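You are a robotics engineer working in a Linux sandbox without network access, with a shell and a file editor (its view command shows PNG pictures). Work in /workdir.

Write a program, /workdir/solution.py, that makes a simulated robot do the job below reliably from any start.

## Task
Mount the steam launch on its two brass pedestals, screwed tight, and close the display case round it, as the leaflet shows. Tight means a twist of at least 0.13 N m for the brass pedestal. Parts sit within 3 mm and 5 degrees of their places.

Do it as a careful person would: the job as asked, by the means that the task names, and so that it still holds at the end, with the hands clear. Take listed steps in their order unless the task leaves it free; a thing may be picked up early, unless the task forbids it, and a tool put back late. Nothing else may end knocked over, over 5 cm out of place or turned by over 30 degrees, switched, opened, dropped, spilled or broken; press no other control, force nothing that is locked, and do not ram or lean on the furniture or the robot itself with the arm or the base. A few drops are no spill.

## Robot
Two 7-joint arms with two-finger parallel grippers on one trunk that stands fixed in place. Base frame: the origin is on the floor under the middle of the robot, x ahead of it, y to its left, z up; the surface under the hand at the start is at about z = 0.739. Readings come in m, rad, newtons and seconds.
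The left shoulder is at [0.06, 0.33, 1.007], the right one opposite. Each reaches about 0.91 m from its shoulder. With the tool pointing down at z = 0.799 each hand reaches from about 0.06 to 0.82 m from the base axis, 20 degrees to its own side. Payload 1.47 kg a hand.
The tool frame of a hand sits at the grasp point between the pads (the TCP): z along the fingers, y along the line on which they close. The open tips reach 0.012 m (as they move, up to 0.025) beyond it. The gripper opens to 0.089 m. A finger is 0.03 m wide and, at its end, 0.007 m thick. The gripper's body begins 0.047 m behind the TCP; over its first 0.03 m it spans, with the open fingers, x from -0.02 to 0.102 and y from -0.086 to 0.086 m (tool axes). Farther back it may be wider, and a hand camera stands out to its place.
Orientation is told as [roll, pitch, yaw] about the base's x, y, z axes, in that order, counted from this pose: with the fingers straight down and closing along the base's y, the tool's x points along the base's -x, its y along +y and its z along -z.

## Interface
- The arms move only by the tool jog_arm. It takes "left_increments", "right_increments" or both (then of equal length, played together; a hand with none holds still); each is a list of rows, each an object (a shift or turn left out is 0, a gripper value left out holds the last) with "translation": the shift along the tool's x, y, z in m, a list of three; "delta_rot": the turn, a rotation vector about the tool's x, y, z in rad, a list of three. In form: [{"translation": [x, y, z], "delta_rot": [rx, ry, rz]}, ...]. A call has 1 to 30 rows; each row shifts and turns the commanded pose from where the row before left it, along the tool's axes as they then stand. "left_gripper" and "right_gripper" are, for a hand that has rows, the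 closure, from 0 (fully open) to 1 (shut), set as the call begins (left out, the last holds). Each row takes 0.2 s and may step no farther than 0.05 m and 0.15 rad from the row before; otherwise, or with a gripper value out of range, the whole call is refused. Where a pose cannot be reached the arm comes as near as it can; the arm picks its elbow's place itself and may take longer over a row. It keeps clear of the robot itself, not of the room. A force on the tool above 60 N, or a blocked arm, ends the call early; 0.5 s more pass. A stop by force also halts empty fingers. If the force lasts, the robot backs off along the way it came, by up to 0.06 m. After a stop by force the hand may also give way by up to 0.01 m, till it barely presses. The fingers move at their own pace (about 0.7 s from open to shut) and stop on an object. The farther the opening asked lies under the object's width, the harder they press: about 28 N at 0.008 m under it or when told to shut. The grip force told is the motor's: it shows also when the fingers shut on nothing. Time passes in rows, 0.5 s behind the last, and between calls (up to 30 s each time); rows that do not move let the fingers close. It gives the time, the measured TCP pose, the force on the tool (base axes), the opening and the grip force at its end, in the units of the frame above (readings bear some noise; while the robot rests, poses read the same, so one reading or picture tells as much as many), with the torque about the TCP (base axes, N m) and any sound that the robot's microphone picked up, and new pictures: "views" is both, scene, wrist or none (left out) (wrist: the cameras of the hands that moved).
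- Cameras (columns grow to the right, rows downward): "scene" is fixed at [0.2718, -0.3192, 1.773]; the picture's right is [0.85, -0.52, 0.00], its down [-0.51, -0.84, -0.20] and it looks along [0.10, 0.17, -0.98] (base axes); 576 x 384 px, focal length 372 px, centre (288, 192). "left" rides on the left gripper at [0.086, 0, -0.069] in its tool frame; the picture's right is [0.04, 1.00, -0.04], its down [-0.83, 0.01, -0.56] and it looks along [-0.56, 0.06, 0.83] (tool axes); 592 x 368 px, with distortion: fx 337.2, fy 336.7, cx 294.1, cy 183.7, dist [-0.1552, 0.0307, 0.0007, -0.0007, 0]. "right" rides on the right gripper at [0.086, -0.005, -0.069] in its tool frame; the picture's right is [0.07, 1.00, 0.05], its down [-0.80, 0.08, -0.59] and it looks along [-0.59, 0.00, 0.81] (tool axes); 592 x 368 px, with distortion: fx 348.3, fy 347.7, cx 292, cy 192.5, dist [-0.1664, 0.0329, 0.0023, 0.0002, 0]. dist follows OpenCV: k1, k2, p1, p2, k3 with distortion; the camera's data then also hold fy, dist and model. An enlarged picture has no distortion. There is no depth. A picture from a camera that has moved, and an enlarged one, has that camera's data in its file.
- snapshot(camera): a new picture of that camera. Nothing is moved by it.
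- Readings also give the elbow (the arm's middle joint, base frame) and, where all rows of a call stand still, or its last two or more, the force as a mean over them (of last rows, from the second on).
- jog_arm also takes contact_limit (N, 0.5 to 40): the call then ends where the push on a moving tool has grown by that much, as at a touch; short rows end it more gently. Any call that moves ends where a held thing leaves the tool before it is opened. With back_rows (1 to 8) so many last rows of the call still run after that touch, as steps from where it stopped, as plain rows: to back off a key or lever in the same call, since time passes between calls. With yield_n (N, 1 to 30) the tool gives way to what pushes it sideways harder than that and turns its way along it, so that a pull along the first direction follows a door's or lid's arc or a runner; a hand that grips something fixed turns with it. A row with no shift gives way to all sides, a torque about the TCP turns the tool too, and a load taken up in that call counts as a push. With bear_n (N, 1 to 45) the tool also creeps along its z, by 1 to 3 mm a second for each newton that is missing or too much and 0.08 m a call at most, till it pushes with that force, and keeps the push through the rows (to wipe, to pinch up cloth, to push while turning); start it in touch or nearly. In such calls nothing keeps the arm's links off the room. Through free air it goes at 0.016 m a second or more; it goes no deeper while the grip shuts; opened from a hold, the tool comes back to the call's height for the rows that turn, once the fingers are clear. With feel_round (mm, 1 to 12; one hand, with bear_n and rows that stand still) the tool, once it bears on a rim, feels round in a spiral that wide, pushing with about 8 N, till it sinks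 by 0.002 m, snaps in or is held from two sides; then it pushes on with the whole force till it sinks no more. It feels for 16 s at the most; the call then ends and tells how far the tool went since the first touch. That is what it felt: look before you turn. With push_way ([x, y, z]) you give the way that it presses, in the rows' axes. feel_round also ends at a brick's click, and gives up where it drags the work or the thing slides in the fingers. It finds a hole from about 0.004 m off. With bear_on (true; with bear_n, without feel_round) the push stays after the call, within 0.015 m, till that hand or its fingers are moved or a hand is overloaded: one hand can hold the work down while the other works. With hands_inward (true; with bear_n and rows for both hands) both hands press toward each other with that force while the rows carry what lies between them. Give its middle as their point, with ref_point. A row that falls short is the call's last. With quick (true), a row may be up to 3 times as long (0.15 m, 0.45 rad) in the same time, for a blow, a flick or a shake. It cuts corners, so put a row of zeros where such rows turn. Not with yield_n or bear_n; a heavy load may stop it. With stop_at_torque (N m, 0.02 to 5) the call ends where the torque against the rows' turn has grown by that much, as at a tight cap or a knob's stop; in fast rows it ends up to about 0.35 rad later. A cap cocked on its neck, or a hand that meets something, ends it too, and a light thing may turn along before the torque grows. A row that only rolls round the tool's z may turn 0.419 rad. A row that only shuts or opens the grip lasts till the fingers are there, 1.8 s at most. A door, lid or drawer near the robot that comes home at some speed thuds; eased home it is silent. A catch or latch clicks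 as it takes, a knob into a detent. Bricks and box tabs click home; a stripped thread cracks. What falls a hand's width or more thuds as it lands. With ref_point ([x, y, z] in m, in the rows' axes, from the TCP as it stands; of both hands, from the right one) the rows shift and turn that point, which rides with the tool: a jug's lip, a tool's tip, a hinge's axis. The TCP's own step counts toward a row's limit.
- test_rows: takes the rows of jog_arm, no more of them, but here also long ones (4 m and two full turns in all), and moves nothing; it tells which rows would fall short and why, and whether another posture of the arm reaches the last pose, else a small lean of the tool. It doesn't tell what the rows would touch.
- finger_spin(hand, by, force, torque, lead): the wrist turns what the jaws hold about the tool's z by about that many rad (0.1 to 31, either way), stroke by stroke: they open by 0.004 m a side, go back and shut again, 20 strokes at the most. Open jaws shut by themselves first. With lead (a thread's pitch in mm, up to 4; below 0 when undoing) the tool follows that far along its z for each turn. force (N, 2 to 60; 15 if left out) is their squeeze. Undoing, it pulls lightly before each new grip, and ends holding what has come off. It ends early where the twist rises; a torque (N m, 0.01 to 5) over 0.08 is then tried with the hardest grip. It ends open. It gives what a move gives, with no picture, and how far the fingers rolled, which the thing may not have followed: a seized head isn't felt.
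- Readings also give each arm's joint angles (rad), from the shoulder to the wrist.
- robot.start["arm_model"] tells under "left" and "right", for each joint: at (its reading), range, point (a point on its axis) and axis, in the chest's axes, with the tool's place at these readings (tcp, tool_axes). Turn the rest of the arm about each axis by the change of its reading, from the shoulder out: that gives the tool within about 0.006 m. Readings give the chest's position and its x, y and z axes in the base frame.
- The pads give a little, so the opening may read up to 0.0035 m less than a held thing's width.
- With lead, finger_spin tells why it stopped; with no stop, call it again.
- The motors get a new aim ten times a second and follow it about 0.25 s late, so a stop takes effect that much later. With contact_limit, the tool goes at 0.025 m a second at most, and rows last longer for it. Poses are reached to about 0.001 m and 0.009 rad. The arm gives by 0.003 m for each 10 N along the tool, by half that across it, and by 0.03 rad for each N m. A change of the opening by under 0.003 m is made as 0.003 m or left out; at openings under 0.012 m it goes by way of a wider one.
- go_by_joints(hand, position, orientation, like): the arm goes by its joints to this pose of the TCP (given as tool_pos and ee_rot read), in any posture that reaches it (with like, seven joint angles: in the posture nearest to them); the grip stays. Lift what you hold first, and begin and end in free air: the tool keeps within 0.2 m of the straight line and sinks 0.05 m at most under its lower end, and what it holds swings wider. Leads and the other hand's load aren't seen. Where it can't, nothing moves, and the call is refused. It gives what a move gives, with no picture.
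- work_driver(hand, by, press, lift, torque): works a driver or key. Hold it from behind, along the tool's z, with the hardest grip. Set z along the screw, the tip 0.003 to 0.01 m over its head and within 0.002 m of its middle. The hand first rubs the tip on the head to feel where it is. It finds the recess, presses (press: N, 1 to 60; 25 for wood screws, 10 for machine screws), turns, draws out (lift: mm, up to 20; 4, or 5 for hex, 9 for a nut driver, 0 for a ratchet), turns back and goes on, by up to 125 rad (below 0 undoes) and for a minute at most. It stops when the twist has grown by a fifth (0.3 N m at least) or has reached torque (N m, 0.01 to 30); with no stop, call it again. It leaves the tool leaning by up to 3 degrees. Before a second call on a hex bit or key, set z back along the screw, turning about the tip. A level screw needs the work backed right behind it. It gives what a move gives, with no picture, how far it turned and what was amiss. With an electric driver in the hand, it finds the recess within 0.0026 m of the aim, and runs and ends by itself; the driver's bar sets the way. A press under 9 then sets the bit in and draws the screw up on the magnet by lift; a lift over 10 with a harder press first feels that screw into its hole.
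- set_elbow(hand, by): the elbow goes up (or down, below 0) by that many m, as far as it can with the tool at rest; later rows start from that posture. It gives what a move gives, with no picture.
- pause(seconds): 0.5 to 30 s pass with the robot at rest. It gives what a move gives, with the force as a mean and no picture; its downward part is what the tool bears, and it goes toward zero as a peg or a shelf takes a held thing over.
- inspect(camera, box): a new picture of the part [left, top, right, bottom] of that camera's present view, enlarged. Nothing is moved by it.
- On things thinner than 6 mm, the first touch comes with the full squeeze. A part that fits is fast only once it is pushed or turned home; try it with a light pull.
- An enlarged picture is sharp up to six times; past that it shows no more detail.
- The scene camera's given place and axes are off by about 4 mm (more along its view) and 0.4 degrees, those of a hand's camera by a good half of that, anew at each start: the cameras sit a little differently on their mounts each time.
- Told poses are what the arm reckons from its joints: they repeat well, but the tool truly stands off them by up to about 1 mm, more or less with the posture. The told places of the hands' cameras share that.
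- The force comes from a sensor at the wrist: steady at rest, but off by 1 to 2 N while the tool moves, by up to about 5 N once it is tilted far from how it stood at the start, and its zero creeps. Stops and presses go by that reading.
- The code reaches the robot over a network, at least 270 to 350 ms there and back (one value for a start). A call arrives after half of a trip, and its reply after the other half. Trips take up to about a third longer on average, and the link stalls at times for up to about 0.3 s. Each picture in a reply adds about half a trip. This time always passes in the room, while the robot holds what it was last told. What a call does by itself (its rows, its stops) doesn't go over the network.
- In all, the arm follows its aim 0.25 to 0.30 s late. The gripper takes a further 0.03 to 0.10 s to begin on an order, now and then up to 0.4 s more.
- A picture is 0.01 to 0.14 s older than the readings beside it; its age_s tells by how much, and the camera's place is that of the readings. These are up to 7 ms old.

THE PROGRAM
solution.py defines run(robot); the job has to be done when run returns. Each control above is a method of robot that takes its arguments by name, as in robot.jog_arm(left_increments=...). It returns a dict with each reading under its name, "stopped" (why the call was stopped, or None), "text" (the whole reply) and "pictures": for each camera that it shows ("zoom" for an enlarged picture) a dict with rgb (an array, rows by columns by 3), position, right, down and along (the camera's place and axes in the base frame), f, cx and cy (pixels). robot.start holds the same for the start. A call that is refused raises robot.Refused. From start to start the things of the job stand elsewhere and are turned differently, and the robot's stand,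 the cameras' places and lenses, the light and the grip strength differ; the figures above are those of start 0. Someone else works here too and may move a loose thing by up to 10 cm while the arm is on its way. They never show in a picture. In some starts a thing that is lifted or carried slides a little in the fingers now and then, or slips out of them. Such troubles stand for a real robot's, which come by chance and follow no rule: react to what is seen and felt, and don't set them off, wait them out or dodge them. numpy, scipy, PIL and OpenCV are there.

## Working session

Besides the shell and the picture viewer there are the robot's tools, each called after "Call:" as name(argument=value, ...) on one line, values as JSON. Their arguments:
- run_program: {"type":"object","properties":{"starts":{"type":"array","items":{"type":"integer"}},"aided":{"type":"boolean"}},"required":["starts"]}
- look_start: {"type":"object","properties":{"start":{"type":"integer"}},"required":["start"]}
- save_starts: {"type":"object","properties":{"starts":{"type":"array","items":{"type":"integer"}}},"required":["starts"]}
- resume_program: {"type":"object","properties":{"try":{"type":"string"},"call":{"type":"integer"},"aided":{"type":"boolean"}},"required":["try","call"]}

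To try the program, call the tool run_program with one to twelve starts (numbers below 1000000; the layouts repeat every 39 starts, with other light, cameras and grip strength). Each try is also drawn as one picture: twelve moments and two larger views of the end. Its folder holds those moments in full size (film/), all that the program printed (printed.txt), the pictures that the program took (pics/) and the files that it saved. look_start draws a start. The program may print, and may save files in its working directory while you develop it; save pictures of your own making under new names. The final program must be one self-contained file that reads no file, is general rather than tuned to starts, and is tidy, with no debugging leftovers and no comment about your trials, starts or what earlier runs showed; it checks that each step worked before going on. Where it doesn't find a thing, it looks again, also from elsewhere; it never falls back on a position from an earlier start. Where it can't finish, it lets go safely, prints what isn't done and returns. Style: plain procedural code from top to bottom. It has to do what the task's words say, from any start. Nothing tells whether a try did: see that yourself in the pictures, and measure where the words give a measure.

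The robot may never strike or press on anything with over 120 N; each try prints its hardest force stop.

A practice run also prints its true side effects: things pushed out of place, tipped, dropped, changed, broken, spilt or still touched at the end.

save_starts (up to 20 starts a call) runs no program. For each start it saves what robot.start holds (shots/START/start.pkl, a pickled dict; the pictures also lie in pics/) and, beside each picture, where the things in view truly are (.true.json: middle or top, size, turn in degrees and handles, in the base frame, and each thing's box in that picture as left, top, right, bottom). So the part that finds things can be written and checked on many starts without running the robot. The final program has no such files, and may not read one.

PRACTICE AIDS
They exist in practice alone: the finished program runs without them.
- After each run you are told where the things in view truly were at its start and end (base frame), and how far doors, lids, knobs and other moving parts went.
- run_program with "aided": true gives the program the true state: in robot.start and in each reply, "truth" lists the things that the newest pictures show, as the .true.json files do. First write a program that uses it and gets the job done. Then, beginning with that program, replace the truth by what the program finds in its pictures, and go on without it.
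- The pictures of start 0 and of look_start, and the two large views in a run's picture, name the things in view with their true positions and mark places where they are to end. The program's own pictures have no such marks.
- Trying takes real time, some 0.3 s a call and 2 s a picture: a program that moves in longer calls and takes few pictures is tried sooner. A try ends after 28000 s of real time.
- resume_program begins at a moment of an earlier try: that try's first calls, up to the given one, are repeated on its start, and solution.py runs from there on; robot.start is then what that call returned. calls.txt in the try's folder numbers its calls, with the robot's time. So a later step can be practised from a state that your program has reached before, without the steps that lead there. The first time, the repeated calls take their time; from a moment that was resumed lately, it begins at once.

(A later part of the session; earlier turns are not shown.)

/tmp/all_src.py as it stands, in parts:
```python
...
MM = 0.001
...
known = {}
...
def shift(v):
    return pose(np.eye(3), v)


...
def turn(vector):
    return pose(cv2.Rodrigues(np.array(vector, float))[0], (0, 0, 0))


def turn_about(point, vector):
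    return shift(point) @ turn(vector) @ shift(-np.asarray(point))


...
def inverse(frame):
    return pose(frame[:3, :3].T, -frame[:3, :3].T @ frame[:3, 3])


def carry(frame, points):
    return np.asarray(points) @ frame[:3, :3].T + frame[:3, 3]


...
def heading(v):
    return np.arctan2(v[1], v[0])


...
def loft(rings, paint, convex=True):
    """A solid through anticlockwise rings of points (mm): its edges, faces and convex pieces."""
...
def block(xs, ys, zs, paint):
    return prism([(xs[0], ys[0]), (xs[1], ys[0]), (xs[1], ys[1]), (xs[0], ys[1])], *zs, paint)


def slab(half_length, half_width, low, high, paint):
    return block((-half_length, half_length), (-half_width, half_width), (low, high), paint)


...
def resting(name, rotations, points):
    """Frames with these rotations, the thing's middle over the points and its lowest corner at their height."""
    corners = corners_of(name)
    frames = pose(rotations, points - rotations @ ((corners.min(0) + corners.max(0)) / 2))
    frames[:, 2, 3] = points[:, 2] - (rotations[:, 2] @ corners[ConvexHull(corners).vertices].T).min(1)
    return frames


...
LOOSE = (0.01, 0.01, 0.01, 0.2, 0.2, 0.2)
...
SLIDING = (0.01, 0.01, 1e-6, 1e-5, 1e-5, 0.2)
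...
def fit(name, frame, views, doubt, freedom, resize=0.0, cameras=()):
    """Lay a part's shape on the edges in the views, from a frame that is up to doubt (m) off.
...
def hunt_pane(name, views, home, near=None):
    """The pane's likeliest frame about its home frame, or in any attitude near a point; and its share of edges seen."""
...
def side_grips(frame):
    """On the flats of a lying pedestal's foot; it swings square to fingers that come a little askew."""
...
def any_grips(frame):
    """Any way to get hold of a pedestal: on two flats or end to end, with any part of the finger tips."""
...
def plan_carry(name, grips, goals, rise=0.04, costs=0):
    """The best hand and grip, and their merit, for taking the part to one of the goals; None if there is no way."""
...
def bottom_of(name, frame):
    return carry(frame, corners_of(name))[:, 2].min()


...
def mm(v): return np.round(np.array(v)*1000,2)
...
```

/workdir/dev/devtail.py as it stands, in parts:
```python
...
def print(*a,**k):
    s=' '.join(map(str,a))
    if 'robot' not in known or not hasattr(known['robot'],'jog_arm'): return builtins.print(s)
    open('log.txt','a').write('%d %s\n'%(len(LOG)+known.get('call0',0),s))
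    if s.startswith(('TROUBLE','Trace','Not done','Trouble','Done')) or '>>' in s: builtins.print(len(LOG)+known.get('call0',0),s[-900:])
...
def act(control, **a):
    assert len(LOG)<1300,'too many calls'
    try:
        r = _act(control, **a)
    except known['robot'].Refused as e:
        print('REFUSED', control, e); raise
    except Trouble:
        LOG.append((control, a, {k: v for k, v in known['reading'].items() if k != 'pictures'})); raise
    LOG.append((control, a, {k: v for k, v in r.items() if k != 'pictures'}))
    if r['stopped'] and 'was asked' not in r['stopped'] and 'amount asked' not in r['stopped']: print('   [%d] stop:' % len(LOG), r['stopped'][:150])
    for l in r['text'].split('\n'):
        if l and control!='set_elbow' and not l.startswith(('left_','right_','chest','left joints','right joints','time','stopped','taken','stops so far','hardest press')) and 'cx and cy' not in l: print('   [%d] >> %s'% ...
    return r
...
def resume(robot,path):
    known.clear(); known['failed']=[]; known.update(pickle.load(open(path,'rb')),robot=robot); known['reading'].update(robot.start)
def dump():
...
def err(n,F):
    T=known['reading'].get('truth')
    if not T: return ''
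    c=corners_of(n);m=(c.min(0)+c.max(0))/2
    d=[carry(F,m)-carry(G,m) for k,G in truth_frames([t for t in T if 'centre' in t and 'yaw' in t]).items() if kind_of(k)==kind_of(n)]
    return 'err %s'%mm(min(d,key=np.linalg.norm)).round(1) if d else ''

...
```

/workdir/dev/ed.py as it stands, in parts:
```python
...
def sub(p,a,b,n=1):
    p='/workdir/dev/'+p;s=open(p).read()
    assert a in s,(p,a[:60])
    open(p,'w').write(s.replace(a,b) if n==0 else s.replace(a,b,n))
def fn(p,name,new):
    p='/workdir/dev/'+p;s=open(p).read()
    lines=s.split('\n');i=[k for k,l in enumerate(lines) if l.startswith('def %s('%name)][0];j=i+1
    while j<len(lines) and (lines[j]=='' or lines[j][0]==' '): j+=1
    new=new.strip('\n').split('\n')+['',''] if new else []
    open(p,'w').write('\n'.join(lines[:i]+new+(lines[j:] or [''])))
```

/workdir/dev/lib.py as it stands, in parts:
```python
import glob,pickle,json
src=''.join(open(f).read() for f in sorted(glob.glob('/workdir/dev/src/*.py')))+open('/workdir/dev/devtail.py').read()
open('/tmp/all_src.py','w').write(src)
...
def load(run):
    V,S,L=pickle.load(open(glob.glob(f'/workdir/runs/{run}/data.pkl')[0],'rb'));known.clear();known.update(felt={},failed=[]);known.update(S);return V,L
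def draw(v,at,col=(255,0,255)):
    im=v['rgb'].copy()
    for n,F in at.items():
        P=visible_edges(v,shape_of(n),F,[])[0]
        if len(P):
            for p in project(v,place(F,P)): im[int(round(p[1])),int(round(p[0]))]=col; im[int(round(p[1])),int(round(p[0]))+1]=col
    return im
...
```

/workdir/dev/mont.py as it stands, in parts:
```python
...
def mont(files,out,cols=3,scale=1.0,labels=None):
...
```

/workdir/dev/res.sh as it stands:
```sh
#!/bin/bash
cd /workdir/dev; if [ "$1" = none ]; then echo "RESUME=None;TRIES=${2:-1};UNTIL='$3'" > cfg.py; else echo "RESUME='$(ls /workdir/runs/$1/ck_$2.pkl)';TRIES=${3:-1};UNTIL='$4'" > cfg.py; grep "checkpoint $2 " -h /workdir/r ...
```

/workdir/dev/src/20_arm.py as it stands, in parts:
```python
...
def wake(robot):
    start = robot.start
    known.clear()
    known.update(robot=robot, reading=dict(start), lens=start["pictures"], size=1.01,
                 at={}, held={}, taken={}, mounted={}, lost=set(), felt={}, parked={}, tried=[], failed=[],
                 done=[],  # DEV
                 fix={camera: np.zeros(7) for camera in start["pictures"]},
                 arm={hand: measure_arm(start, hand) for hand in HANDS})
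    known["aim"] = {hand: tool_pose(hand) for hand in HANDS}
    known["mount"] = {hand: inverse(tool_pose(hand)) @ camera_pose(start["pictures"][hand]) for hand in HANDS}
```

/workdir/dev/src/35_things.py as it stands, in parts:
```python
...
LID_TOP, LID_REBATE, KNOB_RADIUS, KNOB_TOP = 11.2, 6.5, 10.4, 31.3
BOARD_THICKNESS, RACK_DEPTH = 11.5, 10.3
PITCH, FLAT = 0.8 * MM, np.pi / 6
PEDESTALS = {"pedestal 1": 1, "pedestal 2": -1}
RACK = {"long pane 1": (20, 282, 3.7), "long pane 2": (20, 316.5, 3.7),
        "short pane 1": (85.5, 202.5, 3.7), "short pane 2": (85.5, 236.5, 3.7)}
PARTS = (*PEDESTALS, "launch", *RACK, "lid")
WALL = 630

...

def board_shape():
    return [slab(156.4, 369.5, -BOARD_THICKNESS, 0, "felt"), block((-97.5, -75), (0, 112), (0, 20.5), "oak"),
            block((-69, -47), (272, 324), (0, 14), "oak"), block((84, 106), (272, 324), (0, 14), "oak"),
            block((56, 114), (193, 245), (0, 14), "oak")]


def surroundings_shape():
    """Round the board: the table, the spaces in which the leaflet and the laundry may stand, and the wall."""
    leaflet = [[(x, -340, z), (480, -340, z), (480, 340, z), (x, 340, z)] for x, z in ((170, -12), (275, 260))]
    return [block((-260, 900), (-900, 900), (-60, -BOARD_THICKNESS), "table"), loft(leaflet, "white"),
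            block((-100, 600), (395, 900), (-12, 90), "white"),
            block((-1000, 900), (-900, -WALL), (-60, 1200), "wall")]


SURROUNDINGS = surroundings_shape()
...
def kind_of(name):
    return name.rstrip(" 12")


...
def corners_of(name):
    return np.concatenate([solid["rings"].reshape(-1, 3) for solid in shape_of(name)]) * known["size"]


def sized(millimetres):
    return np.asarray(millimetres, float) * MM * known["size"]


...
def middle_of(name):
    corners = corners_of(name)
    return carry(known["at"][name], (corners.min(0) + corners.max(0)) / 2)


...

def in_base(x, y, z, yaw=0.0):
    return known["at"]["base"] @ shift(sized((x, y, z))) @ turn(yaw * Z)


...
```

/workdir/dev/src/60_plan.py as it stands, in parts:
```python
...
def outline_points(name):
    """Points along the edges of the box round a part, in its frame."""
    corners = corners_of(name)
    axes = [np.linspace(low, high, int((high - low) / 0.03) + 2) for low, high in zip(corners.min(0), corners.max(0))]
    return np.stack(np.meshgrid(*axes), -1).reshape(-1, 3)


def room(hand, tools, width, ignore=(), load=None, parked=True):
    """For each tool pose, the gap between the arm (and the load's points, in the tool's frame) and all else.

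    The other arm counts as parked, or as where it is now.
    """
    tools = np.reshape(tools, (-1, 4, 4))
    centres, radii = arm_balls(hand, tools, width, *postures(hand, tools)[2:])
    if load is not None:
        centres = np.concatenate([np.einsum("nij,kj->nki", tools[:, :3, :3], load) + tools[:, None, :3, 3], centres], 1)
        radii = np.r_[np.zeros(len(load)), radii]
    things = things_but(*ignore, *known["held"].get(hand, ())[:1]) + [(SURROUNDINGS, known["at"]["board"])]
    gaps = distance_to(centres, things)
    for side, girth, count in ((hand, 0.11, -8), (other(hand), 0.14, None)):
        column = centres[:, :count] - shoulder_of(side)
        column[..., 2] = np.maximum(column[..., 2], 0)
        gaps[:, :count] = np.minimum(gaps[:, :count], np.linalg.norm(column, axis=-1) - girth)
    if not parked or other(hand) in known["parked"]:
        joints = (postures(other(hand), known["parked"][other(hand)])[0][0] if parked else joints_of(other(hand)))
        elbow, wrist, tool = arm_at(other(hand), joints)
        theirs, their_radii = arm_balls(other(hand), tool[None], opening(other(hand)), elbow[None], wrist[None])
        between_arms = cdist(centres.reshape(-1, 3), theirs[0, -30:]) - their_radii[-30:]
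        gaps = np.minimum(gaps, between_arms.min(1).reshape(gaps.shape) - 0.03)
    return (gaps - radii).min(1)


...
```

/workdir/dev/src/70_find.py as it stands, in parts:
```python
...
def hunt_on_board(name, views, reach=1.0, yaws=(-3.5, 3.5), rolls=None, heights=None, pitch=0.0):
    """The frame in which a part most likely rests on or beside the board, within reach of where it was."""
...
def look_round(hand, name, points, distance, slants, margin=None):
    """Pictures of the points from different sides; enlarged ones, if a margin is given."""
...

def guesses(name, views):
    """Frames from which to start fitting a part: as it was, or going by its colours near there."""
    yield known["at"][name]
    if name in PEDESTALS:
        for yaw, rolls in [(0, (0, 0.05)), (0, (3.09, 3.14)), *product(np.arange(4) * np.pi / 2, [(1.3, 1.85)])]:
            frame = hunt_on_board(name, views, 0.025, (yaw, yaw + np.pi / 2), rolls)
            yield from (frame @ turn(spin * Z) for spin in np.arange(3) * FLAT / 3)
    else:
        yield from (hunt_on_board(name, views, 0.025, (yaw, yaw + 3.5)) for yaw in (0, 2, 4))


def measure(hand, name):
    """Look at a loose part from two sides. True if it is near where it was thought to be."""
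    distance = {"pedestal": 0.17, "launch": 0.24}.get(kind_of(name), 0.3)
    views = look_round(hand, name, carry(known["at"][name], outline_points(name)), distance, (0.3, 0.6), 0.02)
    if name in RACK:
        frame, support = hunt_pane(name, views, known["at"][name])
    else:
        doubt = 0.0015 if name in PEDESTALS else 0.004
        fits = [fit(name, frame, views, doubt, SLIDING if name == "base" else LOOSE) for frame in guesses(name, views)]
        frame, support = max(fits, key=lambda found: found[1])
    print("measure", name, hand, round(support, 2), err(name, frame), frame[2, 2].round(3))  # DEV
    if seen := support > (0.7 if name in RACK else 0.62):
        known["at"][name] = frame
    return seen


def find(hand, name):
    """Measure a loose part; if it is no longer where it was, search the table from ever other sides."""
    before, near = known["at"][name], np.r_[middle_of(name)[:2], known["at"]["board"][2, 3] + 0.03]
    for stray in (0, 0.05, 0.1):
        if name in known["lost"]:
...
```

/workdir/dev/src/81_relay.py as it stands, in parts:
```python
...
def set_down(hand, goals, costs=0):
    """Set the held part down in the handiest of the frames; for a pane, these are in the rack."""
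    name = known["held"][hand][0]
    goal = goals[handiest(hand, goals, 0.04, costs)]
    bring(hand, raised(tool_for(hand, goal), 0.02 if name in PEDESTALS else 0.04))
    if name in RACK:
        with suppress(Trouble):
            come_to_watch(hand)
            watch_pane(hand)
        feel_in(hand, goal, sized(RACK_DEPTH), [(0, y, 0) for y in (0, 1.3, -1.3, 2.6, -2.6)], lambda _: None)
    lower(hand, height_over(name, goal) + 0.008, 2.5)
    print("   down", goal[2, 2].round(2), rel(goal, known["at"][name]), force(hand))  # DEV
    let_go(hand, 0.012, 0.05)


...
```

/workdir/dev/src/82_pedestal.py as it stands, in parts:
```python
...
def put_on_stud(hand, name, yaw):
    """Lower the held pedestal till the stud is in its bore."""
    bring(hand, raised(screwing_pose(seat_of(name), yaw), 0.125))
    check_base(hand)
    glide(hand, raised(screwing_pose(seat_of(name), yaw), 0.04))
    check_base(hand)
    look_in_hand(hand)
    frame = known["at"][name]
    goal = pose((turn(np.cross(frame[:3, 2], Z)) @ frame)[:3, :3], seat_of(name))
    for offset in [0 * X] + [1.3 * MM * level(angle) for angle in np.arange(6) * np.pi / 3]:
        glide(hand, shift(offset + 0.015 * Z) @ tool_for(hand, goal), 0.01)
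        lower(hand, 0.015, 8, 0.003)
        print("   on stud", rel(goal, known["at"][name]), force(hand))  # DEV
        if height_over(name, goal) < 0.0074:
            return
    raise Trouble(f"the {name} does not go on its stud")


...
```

```bash
cd /workdir/dev && python3 - <<'E'
from ed import *
fn('src/70_find.py','guesses','''
def guesses(name, views):
    """Frames from which to start fitting a part: as it was, or going by its colours near there."""
    yield known["at"][name]
    if name in PEDESTALS:
        standing = [(0, (0, 0.05), (0, 0.002)), (0, (0, 0.05)), (0, (3.09, 3.14))]
        for yaw, *bounds in [*standing, *product(np.arange(4) * np.pi / 2, [(1.3, 1.85)])]:
            frame = hunt_on_board(name, views, 0.025, (yaw, yaw + np.pi / 2), *bounds)
            yield from (frame @ turn(spin * Z) for spin in np.arange(3) * FLAT / 3)
    else:
        yield from (hunt_on_board(name, views, 0.025, (yaw, yaw + 3.5)) for yaw in (0, 2, 4))


def agreement(name, frame, views):
    """The share of a part's edges that the views show, each view being allowed a small error of its own."""
    return np.mean([fit(name, frame, [view], MM, (MM,) * 3 + (0.01,) * 3)[1] for view in views])
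''')
fn('src/70_find.py','measure','''
def measure(hand, name):
    """Look at a loose part from two sides. True if it is near where it was thought to be."""
    distance = {"pedestal": 0.17, "launch": 0.24}.get(kind_of(name), 0.3)
    views = look_round(hand, name, carry(known["at"][name], outline_points(name)), distance, (0.3, 0.6), 0.02)
    if name in RACK:
        fits = [hunt_pane(name, views, known["at"][name])]
    elif name in PEDESTALS:
        fits = [fit(name, frame, views, 0.0015, LOOSE) for frame in guesses(name, views)]
        fits = [(frame, max(support, 0.25 * support + 0.75 * agreement(name, frame, views))) for frame, support in fits]
    else:
        fits = [fit(name, frame, views, 0.004, SLIDING if name == "base" else LOOSE) for frame in guesses(name, views)]
    frame, support = max(fits, key=lambda found: found[1])
    print("measure", name, hand, round(support, 2), err(name, frame), frame[2, 2].round(3))  # DEV
    if seen := support > (0.7 if name in RACK else 0.64):
        known["at"][name] = frame
        rear = carry(inverse(known["at"]["board"]) @ frame, corners_of(name))[:, 0].max()
        known["leaflet"] = np.clip(rear + 0.006 - sized(LEAFLET), known["leaflet"], 0.1)
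    return seen
''')
fn('src/35_things.py','surroundings_shape','''
def surroundings_shape():
    """Round the board: the table, the space in which the laundry may stand, the wall and the leaflet's space."""
    leaflet = [[(x, -340, z), (480, -340, z), (480, 340, z), (x, 340, z)] for x, z in ((LEAFLET, -12), (275, 260))]
    return [block((-260, 900), (-900, 900), (-60, -BOARD_THICKNESS), "table"),
            block((-100, 600), (395, 900), (-12, 90), "white"),
            block((-1000, 900), (-900, -WALL), (-60, 1200), "wall"), loft(leaflet, "white")]
''')
sub('src/35_things.py','WALL = 630','WALL, LEAFLET = 630, 170')
sub('src/35_things.py','''def in_base(''','''def surroundings():
    """The leaflet's space begins farther back once a part has been found lying in it."""
    board = known["at"]["board"]
    return [(SURROUNDINGS[:-1], board), (SURROUNDINGS[-1:], board @ shift(known["leaflet"] * X))]


def in_base(''')
sub('src/60_plan.py','''[(SURROUNDINGS, known["at"]["board"])]''','surroundings()')
sub('src/20_arm.py','size=1.01,','size=1.01, leaflet=0,')
sub('src/35_things.py','RACK_DEPTH = 11.5, 10.3','RACK_DEPTH = 11.5, 16.8')
sub('src/35_things.py','''(20, 282, 3.7), "long pane 2": (20, 316.5, 3.7)''','''(20, 282.2, 3.7), "long pane 2": (20, 316, 3.7)''')
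sub('src/35_things.py','''(85.5, 236.5, 3.7)''','''(85.5, 236.3, 3.7)''')
fn('src/35_things.py','board_shape','''
def board_shape():
    """The felt with the launch's cradle and the three blocks of the rack."""
    blocks = [((-97.5, -75), (0, 112)), ((-69, -47), (275, 323)), ((86, 106), (275, 323)), ((58, 114), (195, 244))]
    return [slab(156.4, 369.5, -BOARD_THICKNESS, 0, "felt"), *(block(xs, ys, (0, 20.5), "oak") for xs, ys in blocks)]
''')
sub('src/81_relay.py','for y in (0, 1.3, -1.3, 2.6, -2.6)]','for y in (0, 1, -1, 2, -2, 3, -3)]')
sub('lib.py','known.update(felt={},failed=[])','known.update(felt={},failed=[],leaflet=0)')
sub('devtail.py',"known['failed']=[];","known.update(failed=[],leaflet=0);")
E
grep -n SURROUND src/*; ./r <<'E'
V,L=load('035_start19');n='pedestal 1';F0=known['at'][n];m=middle_of(n)
_p=builtins.print;print=lambda *a:None
for tilt in (0,.235):
 for a in np.arange(0,6.2,.52):
  F=turn_about(m,a*Z)@F0
  F=resting(n,(turn(tilt*np.cross(Z,F[:3,2]))@F)[None,:3,:3],np.r_[m[:2],bottom_of(n,F0)][None])[0]
  known['at'][n]=F
  known['leaflet']=carry(inverse(known["at"]["board"]) @ F, corners_of(n))[:, 0].max()+.006-sized(LEAFLET)
  p=plan_carry(n,side_grips(F),[]);q=plan_carry(n,any_grips(F),[])
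  _p(tilt,round(heading(known['at']['board'][:3,:3].T@F[:3,2]),1),p and round(p[2],1),q and (q[0],round(q[2],1)),end=' | ')
E
```

```text
src/35_things.py:78:SURROUNDINGS = surroundings_shape()
src/35_things.py:127:    return [(SURROUNDINGS[:-1], board), (SURROUNDINGS[-1:], board @ shift(known["leaflet"] * X))]
0 0.8 -0.6 ('left', np.float64(-0.5)) | 0 1.3 None ('left', np.float64(-0.7)) | 0 1.8 -1.7 ('left', np.float64(-0.5)) | 0 2.3 -0.2 ('left', np.float64(-0.9)) | 0 2.8 0.0 ('right', np.float64(-0.8)) | 0 -2.9 0.0 ('left', np.float64(-0.8)) | 0 -2.4 -0.2 ('left', np.float64(-1.0)) | 0 -1.9 -1.1 ('left', np.float64(-0.6)) | 0 -1.4 None ('left', np.float64(-0.8)) | 0 -0.8 None ('left', np.float64(-0.9)) | 0 -0.3 -0.0 ('left', np.float64(-0.3)) | 0 0.2 0.0 ('left', np.float64(-0.2)) | 0.235 0.8 -1.2 ('left', np.float64(-0.4)) | 0.235 1.3 None ('right', np.float64(-2.3)) | 0.235 1.8 None ('left', np.float64(-0.8)) | 0.235 2.3 None ('left', np.float64(-1.0)) | 0.235 2.8 -0.2 ('left', np.float64(-0.8)) | 0.235 -2.9 -0.1 ('left', np.float64(-0.8)) | 0.235 -2.4 -0.6 ('left', np.float64(-0.9)) | 0.235 -1.9 None ('left', np.float64(-0.8)) | 0.235 -1.4 None ('left', np.float64(-1.9)) | 0.235 -0.8 None ('right', np.float64(-1.3)) | 0.235 -0.3 None ('left', np.float64(-0.2)) | 0.235 0.2 None ('left', np.float64(-0.2)) | 
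```

```bash
cd /workdir/dev && python3 - <<'E'
from ed import *
sub('src/82_pedestal.py','yaw), 0.125))','yaw), 0.08))')
E
./res.sh none 10
```

```text
(no output)
```

Call:
run_program(starts=[19,21,24,27,28,30], aided=true)

```text
start 19: the program ran to its end; ended at 1184 s after 430 calls; force stops 0; side effects: none; picture: runs/036_start19/film.png
truly, at the start (base frame, m): display case base middle [0.52, -0.007, 0.83], turned -77.0 degrees; model steam launch middle [0.358, 0.049, 0.806], turned 100.0 degrees; display case lid middle [0.504, -0.282, 0.776], turned -160.0 degrees; long pane middle [0.418, 0.348, 0.818], turned 11.0 degrees; short pane middle [0.501, 0.267, 0.822], turned 10.0 degrees; long pane middle [0.423, 0.303, 0.822], turned 10.0 degrees; short pane middle [0.507, 0.233, 0.822], turned 10.0 degrees; brass pedestal middle [0.27, -0.037, 0.759], turned -156.0 degrees; brass pedestal middle [0.434, -0.155, 0.773], turned 37.0 degrees; display case project board middle [0.457, 0.006, 0.765], turned -80.0 degrees; display case leaflet middle [0.764, -0.002, 0.881], turned -82.0 degrees
truly, at the end (base frame, m): display case base middle [0.52, -0.006, 0.83], turned -77.0 degrees; model steam launch middle [0.52, -0.006, 0.841], turned -77.0 degrees; display case lid middle [0.504, -0.282, 0.776], turned -160.0 degrees; long pane middle [0.419, 0.337, 0.822], turned 10.0 degrees; short pane middle [0.49, 0.125, 0.84], turned 13.0 degrees; long pane middle [0.423, 0.303, 0.822], turned 10.0 degrees; short pane middle [0.431, 0.197, 0.761], turned 14.0 degrees; brass pedestal middle [0.51, 0.038, 0.798], turned -84.0 degrees; brass pedestal middle [0.53, -0.05, 0.798], turned 28.0 degrees; display case project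 board middle [0.458, 0.006, 0.765], turned -80.0 degrees; display case leaflet middle [0.764, -0.002, 0.881], turned -82.0 degrees
   [359] >> head pan, tilt: [-0.044, 0.974]
361    [361] >> head pan, tilt: [-0.044, 0.974]
363    [363] >> head pan, tilt: [-0.044, 0.974]
365    [365] >> head pan, tilt: [-0.044, 0.974]
367    [367] >> head pan, tilt: [-0.044, 0.974]
369    [369] >> head pan, tilt: [-0.044, 0.974]
371    [371] >> head pan, tilt: [-0.044, 0.974]
372    [372] >> head pan, tilt: [-0.044, 0.974]
374    [374] >> head pan, tilt: [-0.044, 0.974]
375    [375] >> head pan, tilt: [-0.044, 0.974]
376    [376] >> head pan, tilt: [-0.044, 0.974]
377    [377] >> head pan, tilt: [-0.044, 0.974]
378    [378] >> head pan, tilt: [-0.044, 0.974]
380    [380] >> head pan, tilt: [-0.044, 0.974]
382    [382] >> head pan, tilt: [-0.044, 0.974]
383    [383] >> head pan, tilt: [-0.044, 0.974]
385    [385] >> head pan, tilt: [-0.044, 0.974]
386    [386] >> head pan, tilt: [-0.044, 0.974]
388    [388] >> head pan, tilt: [-0.044, 0.974]
389    [389] >> head pan, tilt: [-0.044, 0.974]
390    [390] >> head pan, tilt: [-0.044, 0.974]
391    [391] >> head pan, tilt: [-0.044, 0.974]
392    [392] >> head pan, tilt: [-0.044, 0.974]
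393    [393] >> head pan, tilt: [-0.044, 0.974]
394    [394] >> head pan, tilt: [-0.044, 0.974]
395    [395] >> head pan, tilt: [-0.044, 0.974]
397    [397] >> head pan, tilt: [-0.044, 0.974]
399    [399] >> head pan, tilt: [-0.044, 0.974]
401    [401] >> head pan, tilt: [-0.044, 0.974]
402 Trouble: there is no way to carry the short pane 1
403    [403] >> head pan, tilt: [-0.044, 0.974]
405    [405] >> head pan, tilt: [-0.044, 0.974]
406 Trouble: there is no way to carry the short pane 1
407    [407] >> head pan, tilt: [-0.044, 0.974]
409    [409] >> head pan, tilt: [-0.044, 0.974]
410 Trouble: there is no way to carry the short pane 1
411    [411] >> head pan, tilt: [-0.044, 0.974]
413    [413] >> head pan, tilt: [-0.044, 0.974]
414 Trouble: there is no way to carry the short pane 1
415    [415] >> head pan, tilt: [-0.044, 0.974]
417    [417] >> head pan, tilt: [-0.044, 0.974]
418 Trouble: there is no way to carry the short pane 1
419    [419] >> head pan, tilt: [-0.044, 0.974]
421    [421] >> head pan, tilt: [-0.044, 0.974]
422 Trouble: there is no way to carry the short pane 1
423    [423] >> head pan, tilt: [-0.044, 0.974]
425    [425] >> head pan, tilt: [-0.044, 0.974]
426 Trouble: there is no way to carry the short pane 1
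427    [427] >> head pan, tilt: [-0.044, 0.974]
429    [429] >> head pan, tilt: [-0.044, 0.974]
430 Trouble: there is no way to carry the short pane 1

start 21: the program ran to its end; ended at 1344 s after 544 calls; force stops 0; side effects: none; picture: runs/036_start21/film.png
truly, at the start (base frame, m): display case base middle [0.586, -0.057, 0.816], turned -103.0 degrees; model steam launch middle [0.434, 0.078, 0.77], turned -128.0 degrees; display case lid middle [0.439, -0.395, 0.764], turned 154.0 degrees; long pane middle [0.609, 0.259, 0.809], turned -12.0 degrees; short pane middle [0.659, 0.165, 0.809], turned -12.0 degrees; long pane middle [0.602, 0.225, 0.809], turned -12.0 degrees; short pane middle [0.653, 0.131, 0.809], turned -12.0 degrees; brass pedestal middle [0.33, -0.075, 0.752], turned 177.0 degrees; brass pedestal middle [0.447, -0.203, 0.76], turned 20.0 degrees; display case project board middle [0.524, -0.056, 0.753], turned -102.0 degrees
truly, at the end (base frame, m): display case base middle [0.587, -0.058, 0.816], turned -105.0 degrees; model steam launch middle [0.587, -0.058, 0.826], turned -105.0 degrees; display case lid middle [0.586, -0.058, 0.894], turned -105.0 degrees; long pane middle [0.538, -0.044, 0.826], turned -105.0 degrees; short pane middle [0.619, 0.069, 0.826], turned -14.0 degrees; long pane middle [0.636, -0.071, 0.826], turned 75.0 degrees; short pane middle [0.554, -0.184, 0.826], turned 165.0 degrees; brass pedestal middle [0.598, -0.015, 0.785], turned 125.0 degrees; brass pedestal middle [0.576, -0.1, 0.785], turned 28.0 degrees
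truly, parts that move: brown carton back bottom flap turns from 90 (shut) to 0 (open) degrees: 0 at the start, 0 to 0 on the way, 0 at the end
100 Trouble: the pedestal 1 slipped out of the fingers
255 Trouble: the launch slipped out of the fingers
544 Done

start 24: the program ran to its end; ended at 887 s after 342 calls; force stops 0; side effects: none; picture: runs/036_start24/film.png
truly, at the start (base frame, m): display case base middle [0.582, -0.105, 0.812], turned -105.0 degrees; model steam launch middle [0.455, 0.006, 0.789], turned -117.0 degrees; display case lid middle [0.49, -0.352, 0.761], turned 177.0 degrees; long pane middle [0.61, 0.191, 0.805], turned -11.0 degrees; short pane middle [0.66, 0.099, 0.805], turned -11.0 degrees; long pane middle [0.603, 0.158, 0.805], turned -11.0 degrees; short pane middle [0.653, 0.066, 0.805], turned -11.0 degrees; brass pedestal middle [0.381, -0.17, 0.757], turned 88.0 degrees; brass pedestal middle [0.433, -0.25, 0.757], turned 13.0 degrees; display case project board middle [0.531, -0.116, 0.75], turned -101.0 degrees
truly, at the end (base frame, m): display case base middle [0.584, -0.106, 0.812], turned -107.0 degrees; model steam launch middle [0.584, -0.106, 0.822], turned -107.0 degrees; display case lid middle [0.485, -0.364, 0.761], turned 178.0 degrees; long pane middle [0.608, 0.17, 0.805], turned -12.0 degrees; short pane middle [0.62, 0.016, 0.822], turned -17.0 degrees; long pane middle [0.601, 0.137, 0.805], turned -12.0 degrees; short pane middle [0.65, 0.046, 0.805], turned -12.0 degrees; brass pedestal middle [0.571, -0.147, 0.781], turned 47.0 degrees; brass pedestal middle [0.596, -0.065, 0.781], turned -149.0 degrees; display case project board middle [0.526, -0.133, 0.75], turned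 -102.0 degrees; display case leaflet middle [0.868, -0.173, 0.867], turned -106.0 degrees
258 Trouble: there is no way to carry the short pane 1
265 Trouble: there is no way to carry the short pane 2
301 Trouble: there is no way to carry the short pane 2
318 Trouble: there is no way to carry the short pane 2
322 Trouble: there is no way to carry the short pane 2
326 Trouble: there is no way to carry the short pane 2
330 Trouble: there is no way to carry the short pane 2
334 Trouble: there is no way to carry the short pane 2
338 Trouble: there is no way to carry the short pane 2
342 Trouble: there is no way to carry the short pane 2

start 27: the program ran to its end; ended at 1058 s after 459 calls; force stops 0; side effects: none; picture: runs/036_start27/film.png
truly, at the start (base frame, m): display case base middle [0.655, -0.192, 0.828], turned -96.0 degrees; model steam launch middle [0.419, -0.036, 0.782], turned -122.0 degrees; display case lid middle [0.547, -0.5, 0.775], turned 152.0 degrees; long pane middle [0.593, 0.159, 0.82], turned -5.0 degrees; short pane middle [0.655, 0.07, 0.82], turned -5.0 degrees; long pane middle [0.59, 0.124, 0.82], turned -5.0 degrees; short pane middle [0.652, 0.035, 0.82], turned -5.0 degrees; brass pedestal middle [0.535, -0.193, 0.771], turned -65.0 degrees; brass pedestal middle [0.497, -0.305, 0.771], turned -39.0 degrees; display case project board middle [0.545, -0.169, 0.763], turned -95.0 degrees
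truly, at the end (base frame, m): display case base middle [0.657, -0.191, 0.828], turned -96.0 degrees; model steam launch middle [0.657, -0.191, 0.838], turned -96.0 degrees; display case lid middle [0.656, -0.191, 0.906], turned -96.0 degrees; long pane middle [0.708, -0.196, 0.838], turned 84.0 degrees; short pane middle [0.642, -0.322, 0.838], turned -6.0 degrees; long pane middle [0.606, -0.185, 0.838], turned -96.0 degrees; short pane middle [0.671, -0.058, 0.838], turned -6.0 degrees; brass pedestal middle [0.652, -0.235, 0.796], turned 29.0 degrees; brass pedestal middle [0.661, -0.146, 0.796], turned -55.0 degrees
30 Trouble: the base has moved
459 Done

start 28: the program ran to its end; ended at 920 s after 400 calls; force stops 0; side effects: none; picture: runs/036_start28/film.png
truly, at the start (base frame, m): display case base middle [0.571, 0.175, 0.821], turned -84.0 degrees; model steam launch middle [0.342, 0.21, 0.793], turned -68.0 degrees; display case lid middle [0.566, -0.128, 0.77], turned 43.0 degrees; long pane middle [0.449, 0.48, 0.814], turned 12.0 degrees; short pane middle [0.532, 0.414, 0.814], turned 12.0 degrees; long pane middle [0.456, 0.446, 0.814], turned 12.0 degrees; short pane middle [0.539, 0.382, 0.814], turned 12.0 degrees; brass pedestal middle [0.385, 0.03, 0.766], turned 34.0 degrees; brass pedestal middle [0.482, -0.013, 0.766], turned -49.0 degrees; display case project board middle [0.499, 0.163, 0.759], turned -78.0 degrees
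truly, at the end (base frame, m): display case base middle [0.571, 0.175, 0.821], turned -84.0 degrees; model steam launch middle [0.571, 0.175, 0.831], turned -84.0 degrees; display case lid middle [0.571, 0.175, 0.897], turned 96.0 degrees; long pane middle [0.621, 0.181, 0.831], turned -84.0 degrees; short pane middle [0.584, 0.048, 0.831], turned 6.0 degrees; long pane middle [0.522, 0.17, 0.831], turned -84.0 degrees; short pane middle [0.557, 0.303, 0.831], turned 6.0 degrees; brass pedestal middle [0.567, 0.218, 0.791], turned 10.0 degrees; brass pedestal middle [0.576, 0.132, 0.791], turned 87.0 degrees
400 Done

start 30: the program ran to its end; ended at 1082 s after 489 calls; force stops 0; side effects: none; picture: runs/036_start30/film.png
truly, at the start (base frame, m): display case base middle [0.561, 0.073, 0.829], turned -65.0 degrees; model steam launch middle [0.392, -0.037, 0.8], turned -82.0 degrees; display case lid middle [0.612, -0.27, 0.776], turned -67.0 degrees; long pane middle [0.494, 0.391, 0.821], turned 10.0 degrees; short pane middle [0.575, 0.322, 0.821], turned 10.0 degrees; long pane middle [0.5, 0.356, 0.821], turned 10.0 degrees; short pane middle [0.581, 0.287, 0.821], turned 10.0 degrees; brass pedestal middle [0.451, 0.01, 0.772], turned 33.0 degrees; brass pedestal middle [0.497, -0.1, 0.772], turned 67.0 degrees; display case project board middle [0.53, 0.066, 0.765], turned -80.0 degrees
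truly, at the end (base frame, m): display case base middle [0.561, 0.073, 0.829], turned -65.0 degrees; model steam launch middle [0.561, 0.073, 0.839], turned -65.0 degrees; display case lid middle [0.561, 0.072, 0.907], turned -65.0 degrees; long pane middle [0.608, 0.094, 0.839], turned -65.0 degrees; short pane middle [0.617, -0.047, 0.839], turned -155.0 degrees; long pane middle [0.515, 0.051, 0.839], turned -65.0 degrees; short pane middle [0.506, 0.193, 0.839], turned 25.0 degrees; brass pedestal middle [0.58, 0.033, 0.797], turned 91.0 degrees; brass pedestal middle [0.543, 0.113, 0.797], turned 44.0 degrees
363 Trouble: the long pane 1 does not go in
439 Trouble: the lid slipped out of the fingers
489 Done
```

```bash
cd /workdir/dev; sed -i "s/'stops so far','hardest press'/'stops so far','hardest press','head pan'/" devtail.py; ./lg 036_start19 0 410 "head pan\|watch\|glance\|over \|in hand" | grep -i "troub\|>>\|stop\|short pane\|search" | tail -28; ./r <<'E'
V,L=load('036_start19')
print(L[0][2]['text'][-700:]); print({k:(p['position'],p['rgb'].shape) for k,p in known['lens'].items()})
V,L=load('036_start24')
last=None
for i,(c,a,r) in enumerate(L):
    if c in('snapshot','inspect'):
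        s=[(t['centre'],t['yaw']) for t in r.get('truth',[]) if 'board' in t['name']]
        if s:
            k=np.array(s[0][0])
            if last is None or np.abs(k-last).max()>.0015: print(i+1,s);last=k
E
```

```text
398 plan short pane 1 []
398 plan short pane 2 [('right', 0.0, 0.0), ('left', -0.4, 0.4)]
398 plan short pane 1 []
398 plan short pane 1 []
402 measure short pane 1 left 0.74 err [0.4 -0. 1. ] 0.005
402 plan short pane 1 []
402 plan short pane 1 []
402 Trouble: there is no way to carry the short pane 1
402 plan short pane 1 []
402 plan short pane 2 [('right', 0.0, 0.0), ('left', -0.4, 0.4)]
402 plan short pane 1 []
402 plan short pane 1 []
406 measure short pane 1 left 0.77 err [-0. -0.3 -1. ] 0.038
406 plan short pane 1 []
406 plan short pane 1 []
406 Trouble: there is no way to carry the short pane 1
406 plan short pane 1 []
406 plan short pane 2 [('right', 0.0, 0.0), ('left', -0.4, 0.4)]
406 plan short pane 1 []
406 plan short pane 1 []
410 measure short pane 1 left 0.7 err [-0.1 0.4 -1.8] 0.034
410 plan short pane 1 []
410 plan short pane 1 []
410 Trouble: there is no way to carry the short pane 1
410 plan short pane 1 []
410 plan short pane 2 [('right', 0.0, 0.0), ('left', -0.4, 0.4)]
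410 plan short pane 1 []
410 plan short pane 1 []
_ee_rot: [0.0, -0.002, -0.004]
left_contact_force: [0.4, 0.0, 0.2]
left_wrist_torque: [-0.01, 0.05, 0.0]
left_grip_width: 0.0888
left_grasp_force: 0.1
left_joint angles: [0.412, -0.262, -0.012, 2.19, -0.003, 1.21, -2.744]
left_elbow: [0.037, 0.341, 1.304]
right_tool_pos: [0.4117, -0.2114, 1.0471]
right_ee_rot: [0.0, 0.0, -0.002]
right_contact_force: [0.1, 0.0, 0.0]
right_wrist_torque: [0.0, 0.02, 0.01]
right_grip_width: 0.0888
right_grasp_force: 0.0
right_joint angles: [1.552, -0.709, -0.897, 2.142, -0.536, 1.503, -2.309]
right_elbow: [0.098, -0.497, 1.2511]
chest position: [-0.0001, -0.0, 1.0071]
chest axes: [[1.0, 0.0, 0.0], [0.0, 1.0, 0.0], [0.0, 0.0, 1.0]]
head pan, tilt: [-0.044, 0.974]
{'scene': (array([-0.0302, -0.0031,  1.4936]), (384, 576, 3)), 'right': (array([ 0.3211, -0.2107,  1.1129]), (368, 592, 3)), 'left': (array([0.3376, 0.1716, 1.0776]), (368, 592, 3))}
3 [([0.531, -0.116, 0.75], -101.0)]
142 [([0.525, -0.133, 0.75], -102.0)]
```

View /workdir/runs/036_start19/film.png

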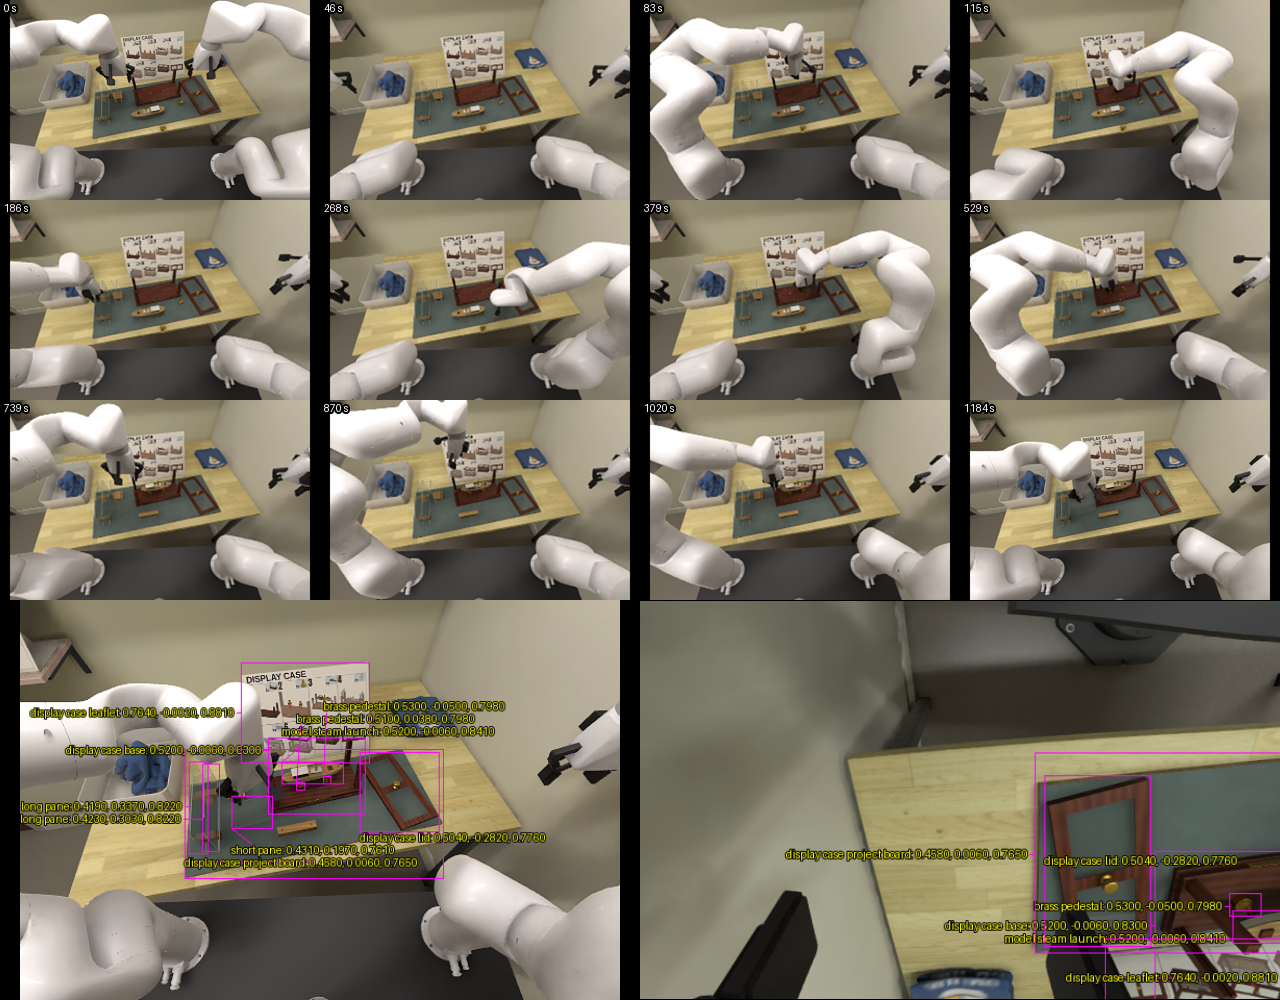

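```bash
cd /workdir/dev && ./lg 036_start19 0 398 "head pan" | grep -i "troub\|>>\|stop" | head; ./lg 036_start24 50 145 "plan\|sector" | head -30; grep "stroke\|tight" /workdir/runs/036_start24/log.txt | awk '$1<145' | sed 's/  */ /g;s/\[ /[/g' | cut -c1-120 | head -30;  ./r <<'E'
V,L=load('036_start24')
last={}
for i,(c,a,r) in enumerate(L[:200]):
    if c in('snapshot','inspect'):
        for t in r.get('truth',[]):
            if t['name'] in('display case base','display case lid','model steam launch'):
                k=np.array(t['centre'])
                if t['name'] not in last or np.abs(k-last[t['name']]).max()>.0015: print(i+1,t['name'],k,t['yaw']);last[t['name']]=k
E
```

```text
287 Trouble: the short pane 1 slipped out of the fingers
327 Trouble: the short pane 1 is not to be found
52 touch 0.7452233831656568 0.9991 [-3.2 1.41 1.77 1.32 1.32 -1.11 -0.65] err [0.7 0. -0.3]
52 touch 0.7453437325234756 0.9996 [-1.61 -1.75 3.12 -1.63 -0.87 -1.68 -2.43] err [1. -0.4 -0.2]
52 hunt lid 0.23 [6. -240. 1.] 1.0
52 rough lid 0.98 err [0.6 -0.4 1.3]
52 hunt launch 0.42 [-97. 104. 6.] 1.0
52 rough launch 0.94 err [0.8 -0.6 1.6]
52 hunt pedestal 1 0.73 [-152. -86. 8.] 0.23
52 hunt pedestal 2 0.52 [-66. -164. 7.] 0.32
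54 plate 0.49206817
65 long pane 1 0.95 err [0.5 -0.5 -1.1]
65 long pane 2 0.92 err [0.1 -0. -1. ]
65 short pane 1 0.93 err [0.6 -0.6 -0.9]
65 short pane 2 0.92 err [0.4 -0.1 -1.3]
65 rack [0.56 0.88 -0.39 -0.04] [True, True, True, True]
65 == checkpoint survey call 65 t 167.7 cpu 26
65 == checkpoint secure call 65 t 167.7 cpu 26
70 measure pedestal 1 right 0.98 err [0.4 -0.6 0.3] 0.006
76 glance pedestal 1 [0.95] [0.31 0. -0.29] mm [-0. -0. -0.] mrad err [0.2 -0.3 0.3]
79 grip pedestal 1 left 24.1 23.85 0 [0.09 -0.28 -0.42] mm [0.8 0.1 -5.1] mrad [0.1 0.3 0.4]
83 down 0.97 [-0.49 -0.85 -0.62] mm [-1.1 3.1 0.7] mrad [-0.3 0.6 2.5]
93 measure pedestal 1 right 0.95 err [0.2 -0.2 -0.9] 1.0
95 glance pedestal 1 [0.94] [-0.17 0.25 0.18] mm [-0. 0. -0.] mrad err [-0.2 -0.2 -0.7]
98 grip pedestal 1 right 23.7 23.85 0 [0.7 -0.38 0.3 ] mm [5.7 0.7 -0.4] mrad [-0.3 -0.1 0. ]
101 glance base [0.94, 0.95] [0.04 -0.45 0. ] mm [0. 0. 0.4] mrad err [0.6 -0.4 -0.2]
103 glance base [0.84, 0.84] [-0.33 -0.2 0. ] mm [0. -0. 0.1] mrad err [0.5 -0. -0.2]
104 in hand pedestal 1 0.98 [0.54 -0.5 0.33] mm [-5.8 3.5 -12.3] mrad err [-0.4 -0.6 0.3]
106 on stud [0.28 -0.25 3.18] mm [1.3 -0.7 2. ] mrad [-3.4 -1.6 6.1]
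142 glance base [0.89, 0.9] [0.33 0.75 0. ] mm [0. -0. -26.2] mrad err [0.1 -0.5 -0.2]
143 glance pedestal 1 [0.94] [-0.27 -0.53 0.17] mm [-0. -0. 14.8] mrad err [-0.1 -0.4 0.3]
144 == checkpoint p1 call 144 t 386.0 cpu 46
107 stroke True [-1.46 -0.15 0.2 ] mm [-11. 7.9 3140.2] mrad [-2.5 -1.3 9. ] 0.03 0.0237
110 stroke True [0.75 0.41 0. ] mm [-1.6 -0. -3136. ] mrad [-3.9 0.9 4.7] 0.03 0.0241
113 stroke True [-0.26 -0.24 0.5 ] mm [-4.7 -3.2 -3131. ] mrad [1. 0.4 3.6] 0.02 0.0241
116 stroke True [1.45 1.01 0.9 ] mm [-4.7 -4.7 -3127. ] mrad [-3.1 -0.5 5.5] 0.02 0.0241
119 stroke True [0.52 0.24 0.7 ] mm [-7.8 -0.1 -3126. ] mrad [-0.7 0.1 2.4] 0.01 0.0241
122 stroke True [0.13 -0.3 -0.2 ] mm [0. -3.1 -3120. ] mrad [-3.5 -1. 5.2] 0.03 0.0241
125 stroke True [-0.07 0.34 0.5 ] mm [7.8 0.1 -3119. ] mrad [-1.3 -1.7 4.7] 0.03 0.0237
128 stroke False [-0.37 -0.32 0.8 ] mm [3.7 5.3 583. ] mrad [-0.1 0.5 0. ] -0.08 0.0237
133 tight 0.12 [-1.5 -1.5 3.6] 0.0237
134 tight 0.12 [-1.5 -1.6 3.6] 0.0237
135 tight 0.13 [-1.7 -1.8 3.8] 0.0237
136 tight 0.13 [-1.7 -1.5 4. ] 0.0237
137 tight 0.14 [-1.6 -2. 4.2] 0.0237
138 tight 0.13 [-1.6 -1.9 3.8] 0.0237
139 tight 0.37 [-1.1 -1.6 3.8] 0.0237
3 display case base [ 0.582 -0.105  0.812] -105.0
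3 model steam launch [0.455 0.006 0.789] -117.0
3 display case lid [ 0.49  -0.352  0.761] 177.0
142 model steam launch [0.424 0.01  0.768] -104.0
142 display case lid [ 0.485 -0.364  0.761] 178.0
```

```bash
cd /workdir/dev && ./r <<'E'
V,L=load('036_start24')
for i,(c,a,r) in enumerate(L[:145]):
    if c in('snapshot','inspect') and i>50:
        print(i+1,[(t['name'].split()[-1],t['centre']) for t in r.get('truth',[]) if t['name'].split()[-1] in('board','launch','lid')])
    if 'sound' in r['text'] or 'hear' in r['text'] or 'thud' in r['text']: print(i+1,r['text'][-200:])
for i in range(127,142):
    r=L[i][2];print(i+1,L[i][0],mm(r['right_tool_pos']),r['right_ee_rot'],r['right_contact_force'],r['right_wrist_torque']) if 'right_tool_pos' in r else 0
ims=[];lab=[]
for v in V:
    if v['call'] in(65,101,103,142,258):
        ims.append(draw(v,{k:v['at'][k] for k in('board','base')}));lab.append(str(v['call']))
ims.append(V[-1]['rgb']);lab.append('end')
mont(ims,'/tmp/a.png',3,.85,lab)
E
```

```text
54 [('launch', [0.455, 0.006, 0.789]), ('lid', [0.49, -0.352, 0.761]), ('board', [0.531, -0.116, 0.75])]
60 [('launch', [0.455, 0.006, 0.789]), ('lid', [0.49, -0.352, 0.761]), ('board', [0.531, -0.116, 0.75])]
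63 [('launch', [0.455, 0.006, 0.789]), ('lid', [0.49, -0.352, 0.761]), ('board', [0.531, -0.116, 0.75])]
65 [('launch', [0.455, 0.006, 0.789]), ('lid', [0.49, -0.352, 0.761]), ('board', [0.531, -0.116, 0.75])]
68 [('launch', [0.455, 0.006, 0.789]), ('lid', [0.49, -0.352, 0.761]), ('board', [0.531, -0.116, 0.75])]
70 [('launch', [0.455, 0.006, 0.789]), ('lid', [0.49, -0.352, 0.761]), ('board', [0.531, -0.116, 0.75])]
76 [('launch', [0.455, 0.006, 0.789]), ('lid', [0.49, -0.352, 0.761]), ('board', [0.531, -0.116, 0.75])]
91 [('launch', [0.455, 0.006, 0.789]), ('lid', [0.49, -0.352, 0.761]), ('board', [0.531, -0.116, 0.75])]
93 [('launch', [0.455, 0.006, 0.789]), ('lid', [0.49, -0.352, 0.761]), ('board', [0.531, -0.116, 0.75])]
95 [('launch', [0.455, 0.006, 0.789]), ('lid', [0.49, -0.352, 0.761]), ('board', [0.531, -0.116, 0.75])]
101 [('launch', [0.455, 0.006, 0.789]), ('lid', [0.49, -0.352, 0.761]), ('board', [0.531, -0.116, 0.75])]
103 [('launch', [0.455, 0.006, 0.789]), ('lid', [0.49, -0.352, 0.761]), ('board', [0.531, -0.116, 0.75])]
104 [('launch', [0.455, 0.006, 0.789]), ('lid', [0.49, -0.352, 0.761]), ('board', [0.531, -0.116, 0.75])]
142 [('launch', [0.424, 0.01, 0.768]), ('lid', [0.485, -0.364, 0.761]), ('board', [0.525, -0.133, 0.75])]
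143 [('launch', [0.424, 0.01, 0.768]), ('lid', [0.485, -0.364, 0.761]), ('board', [0.525, -0.133, 0.75])]
128 jog_arm [ 571.2 -146.6  793.3] [-0.005, 0.004, -0.738] [-0.1, 0.5, 0.0] [-0.03, 0.04, -0.08]
129 jog_arm [ 571.2 -146.4  794.6] [-0.005, 0.002, -0.215] [0.1, 0.3, 0.1] [-0.06, 0.0, 0.02]
130 jog_arm [ 571.1 -146.8  793.6] [-0.005, 0.002, -0.217] [-0.1, 0.3, 0.0] [-0.06, -0.03, 0.02]
131 jog_arm [ 571.4 -146.8  793.9] [0.002, 0.003, -0.217] [0.6, -0.5, 0.1] [-0.07, -0.03, 0.02]
132 jog_arm [ 571.4 -146.8  793.9] [0.002, 0.003, -0.215] [-1.3, -1.4, 4.6] [-0.09, 0.05, 0.01]
133 jog_arm [ 571.4 -146.8  793.9] [0.002, 0.003, -0.288] [-1.5, -1.5, 3.6] [-0.04, 0.07, 0.13]
134 jog_arm [ 571.4 -146.8  793.9] [0.002, 0.004, -0.325] [-1.5, -1.6, 3.6] [-0.04, 0.07, 0.13]
135 jog_arm [ 571.4 -146.8  793.9] [0.002, 0.003, -0.36] [-1.7, -1.8, 3.8] [-0.04, 0.03, 0.14]
136 jog_arm [ 571.4 -146.8  793.9] [0.002, 0.004, -0.395] [-1.7, -1.5, 4.0] [-0.07, 0.04, 0.14]
137 jog_arm [ 571.4 -146.8  793.9] [0.001, 0.003, -0.429] [-1.6, -2.0, 4.2] [0.0, 0.06, 0.15]
138 jog_arm [ 571.4 -146.8  793.9] [0.002, 0.003, -0.462] [-1.6, -1.9, 3.8] [-0.02, 0.07, 0.14]
139 jog_arm [ 571.6 -146.9  793.9] [0.0, 0.002, -0.49] [-1.1, -1.6, 3.8] [-0.12, 0.07, 0.38]
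140 jog_arm [ 571.6 -146.9  793.9] [0.0, 0.002, -0.489] [0.1, 0.4, -0.1] [-0.08, 0.01, 0.01]
141 jog_arm [ 571.1 -146.9  832. ] [0.0, 0.002, -0.501] [0.7, 0.4, 0.2] [-0.08, 0.09, 0.01]
```

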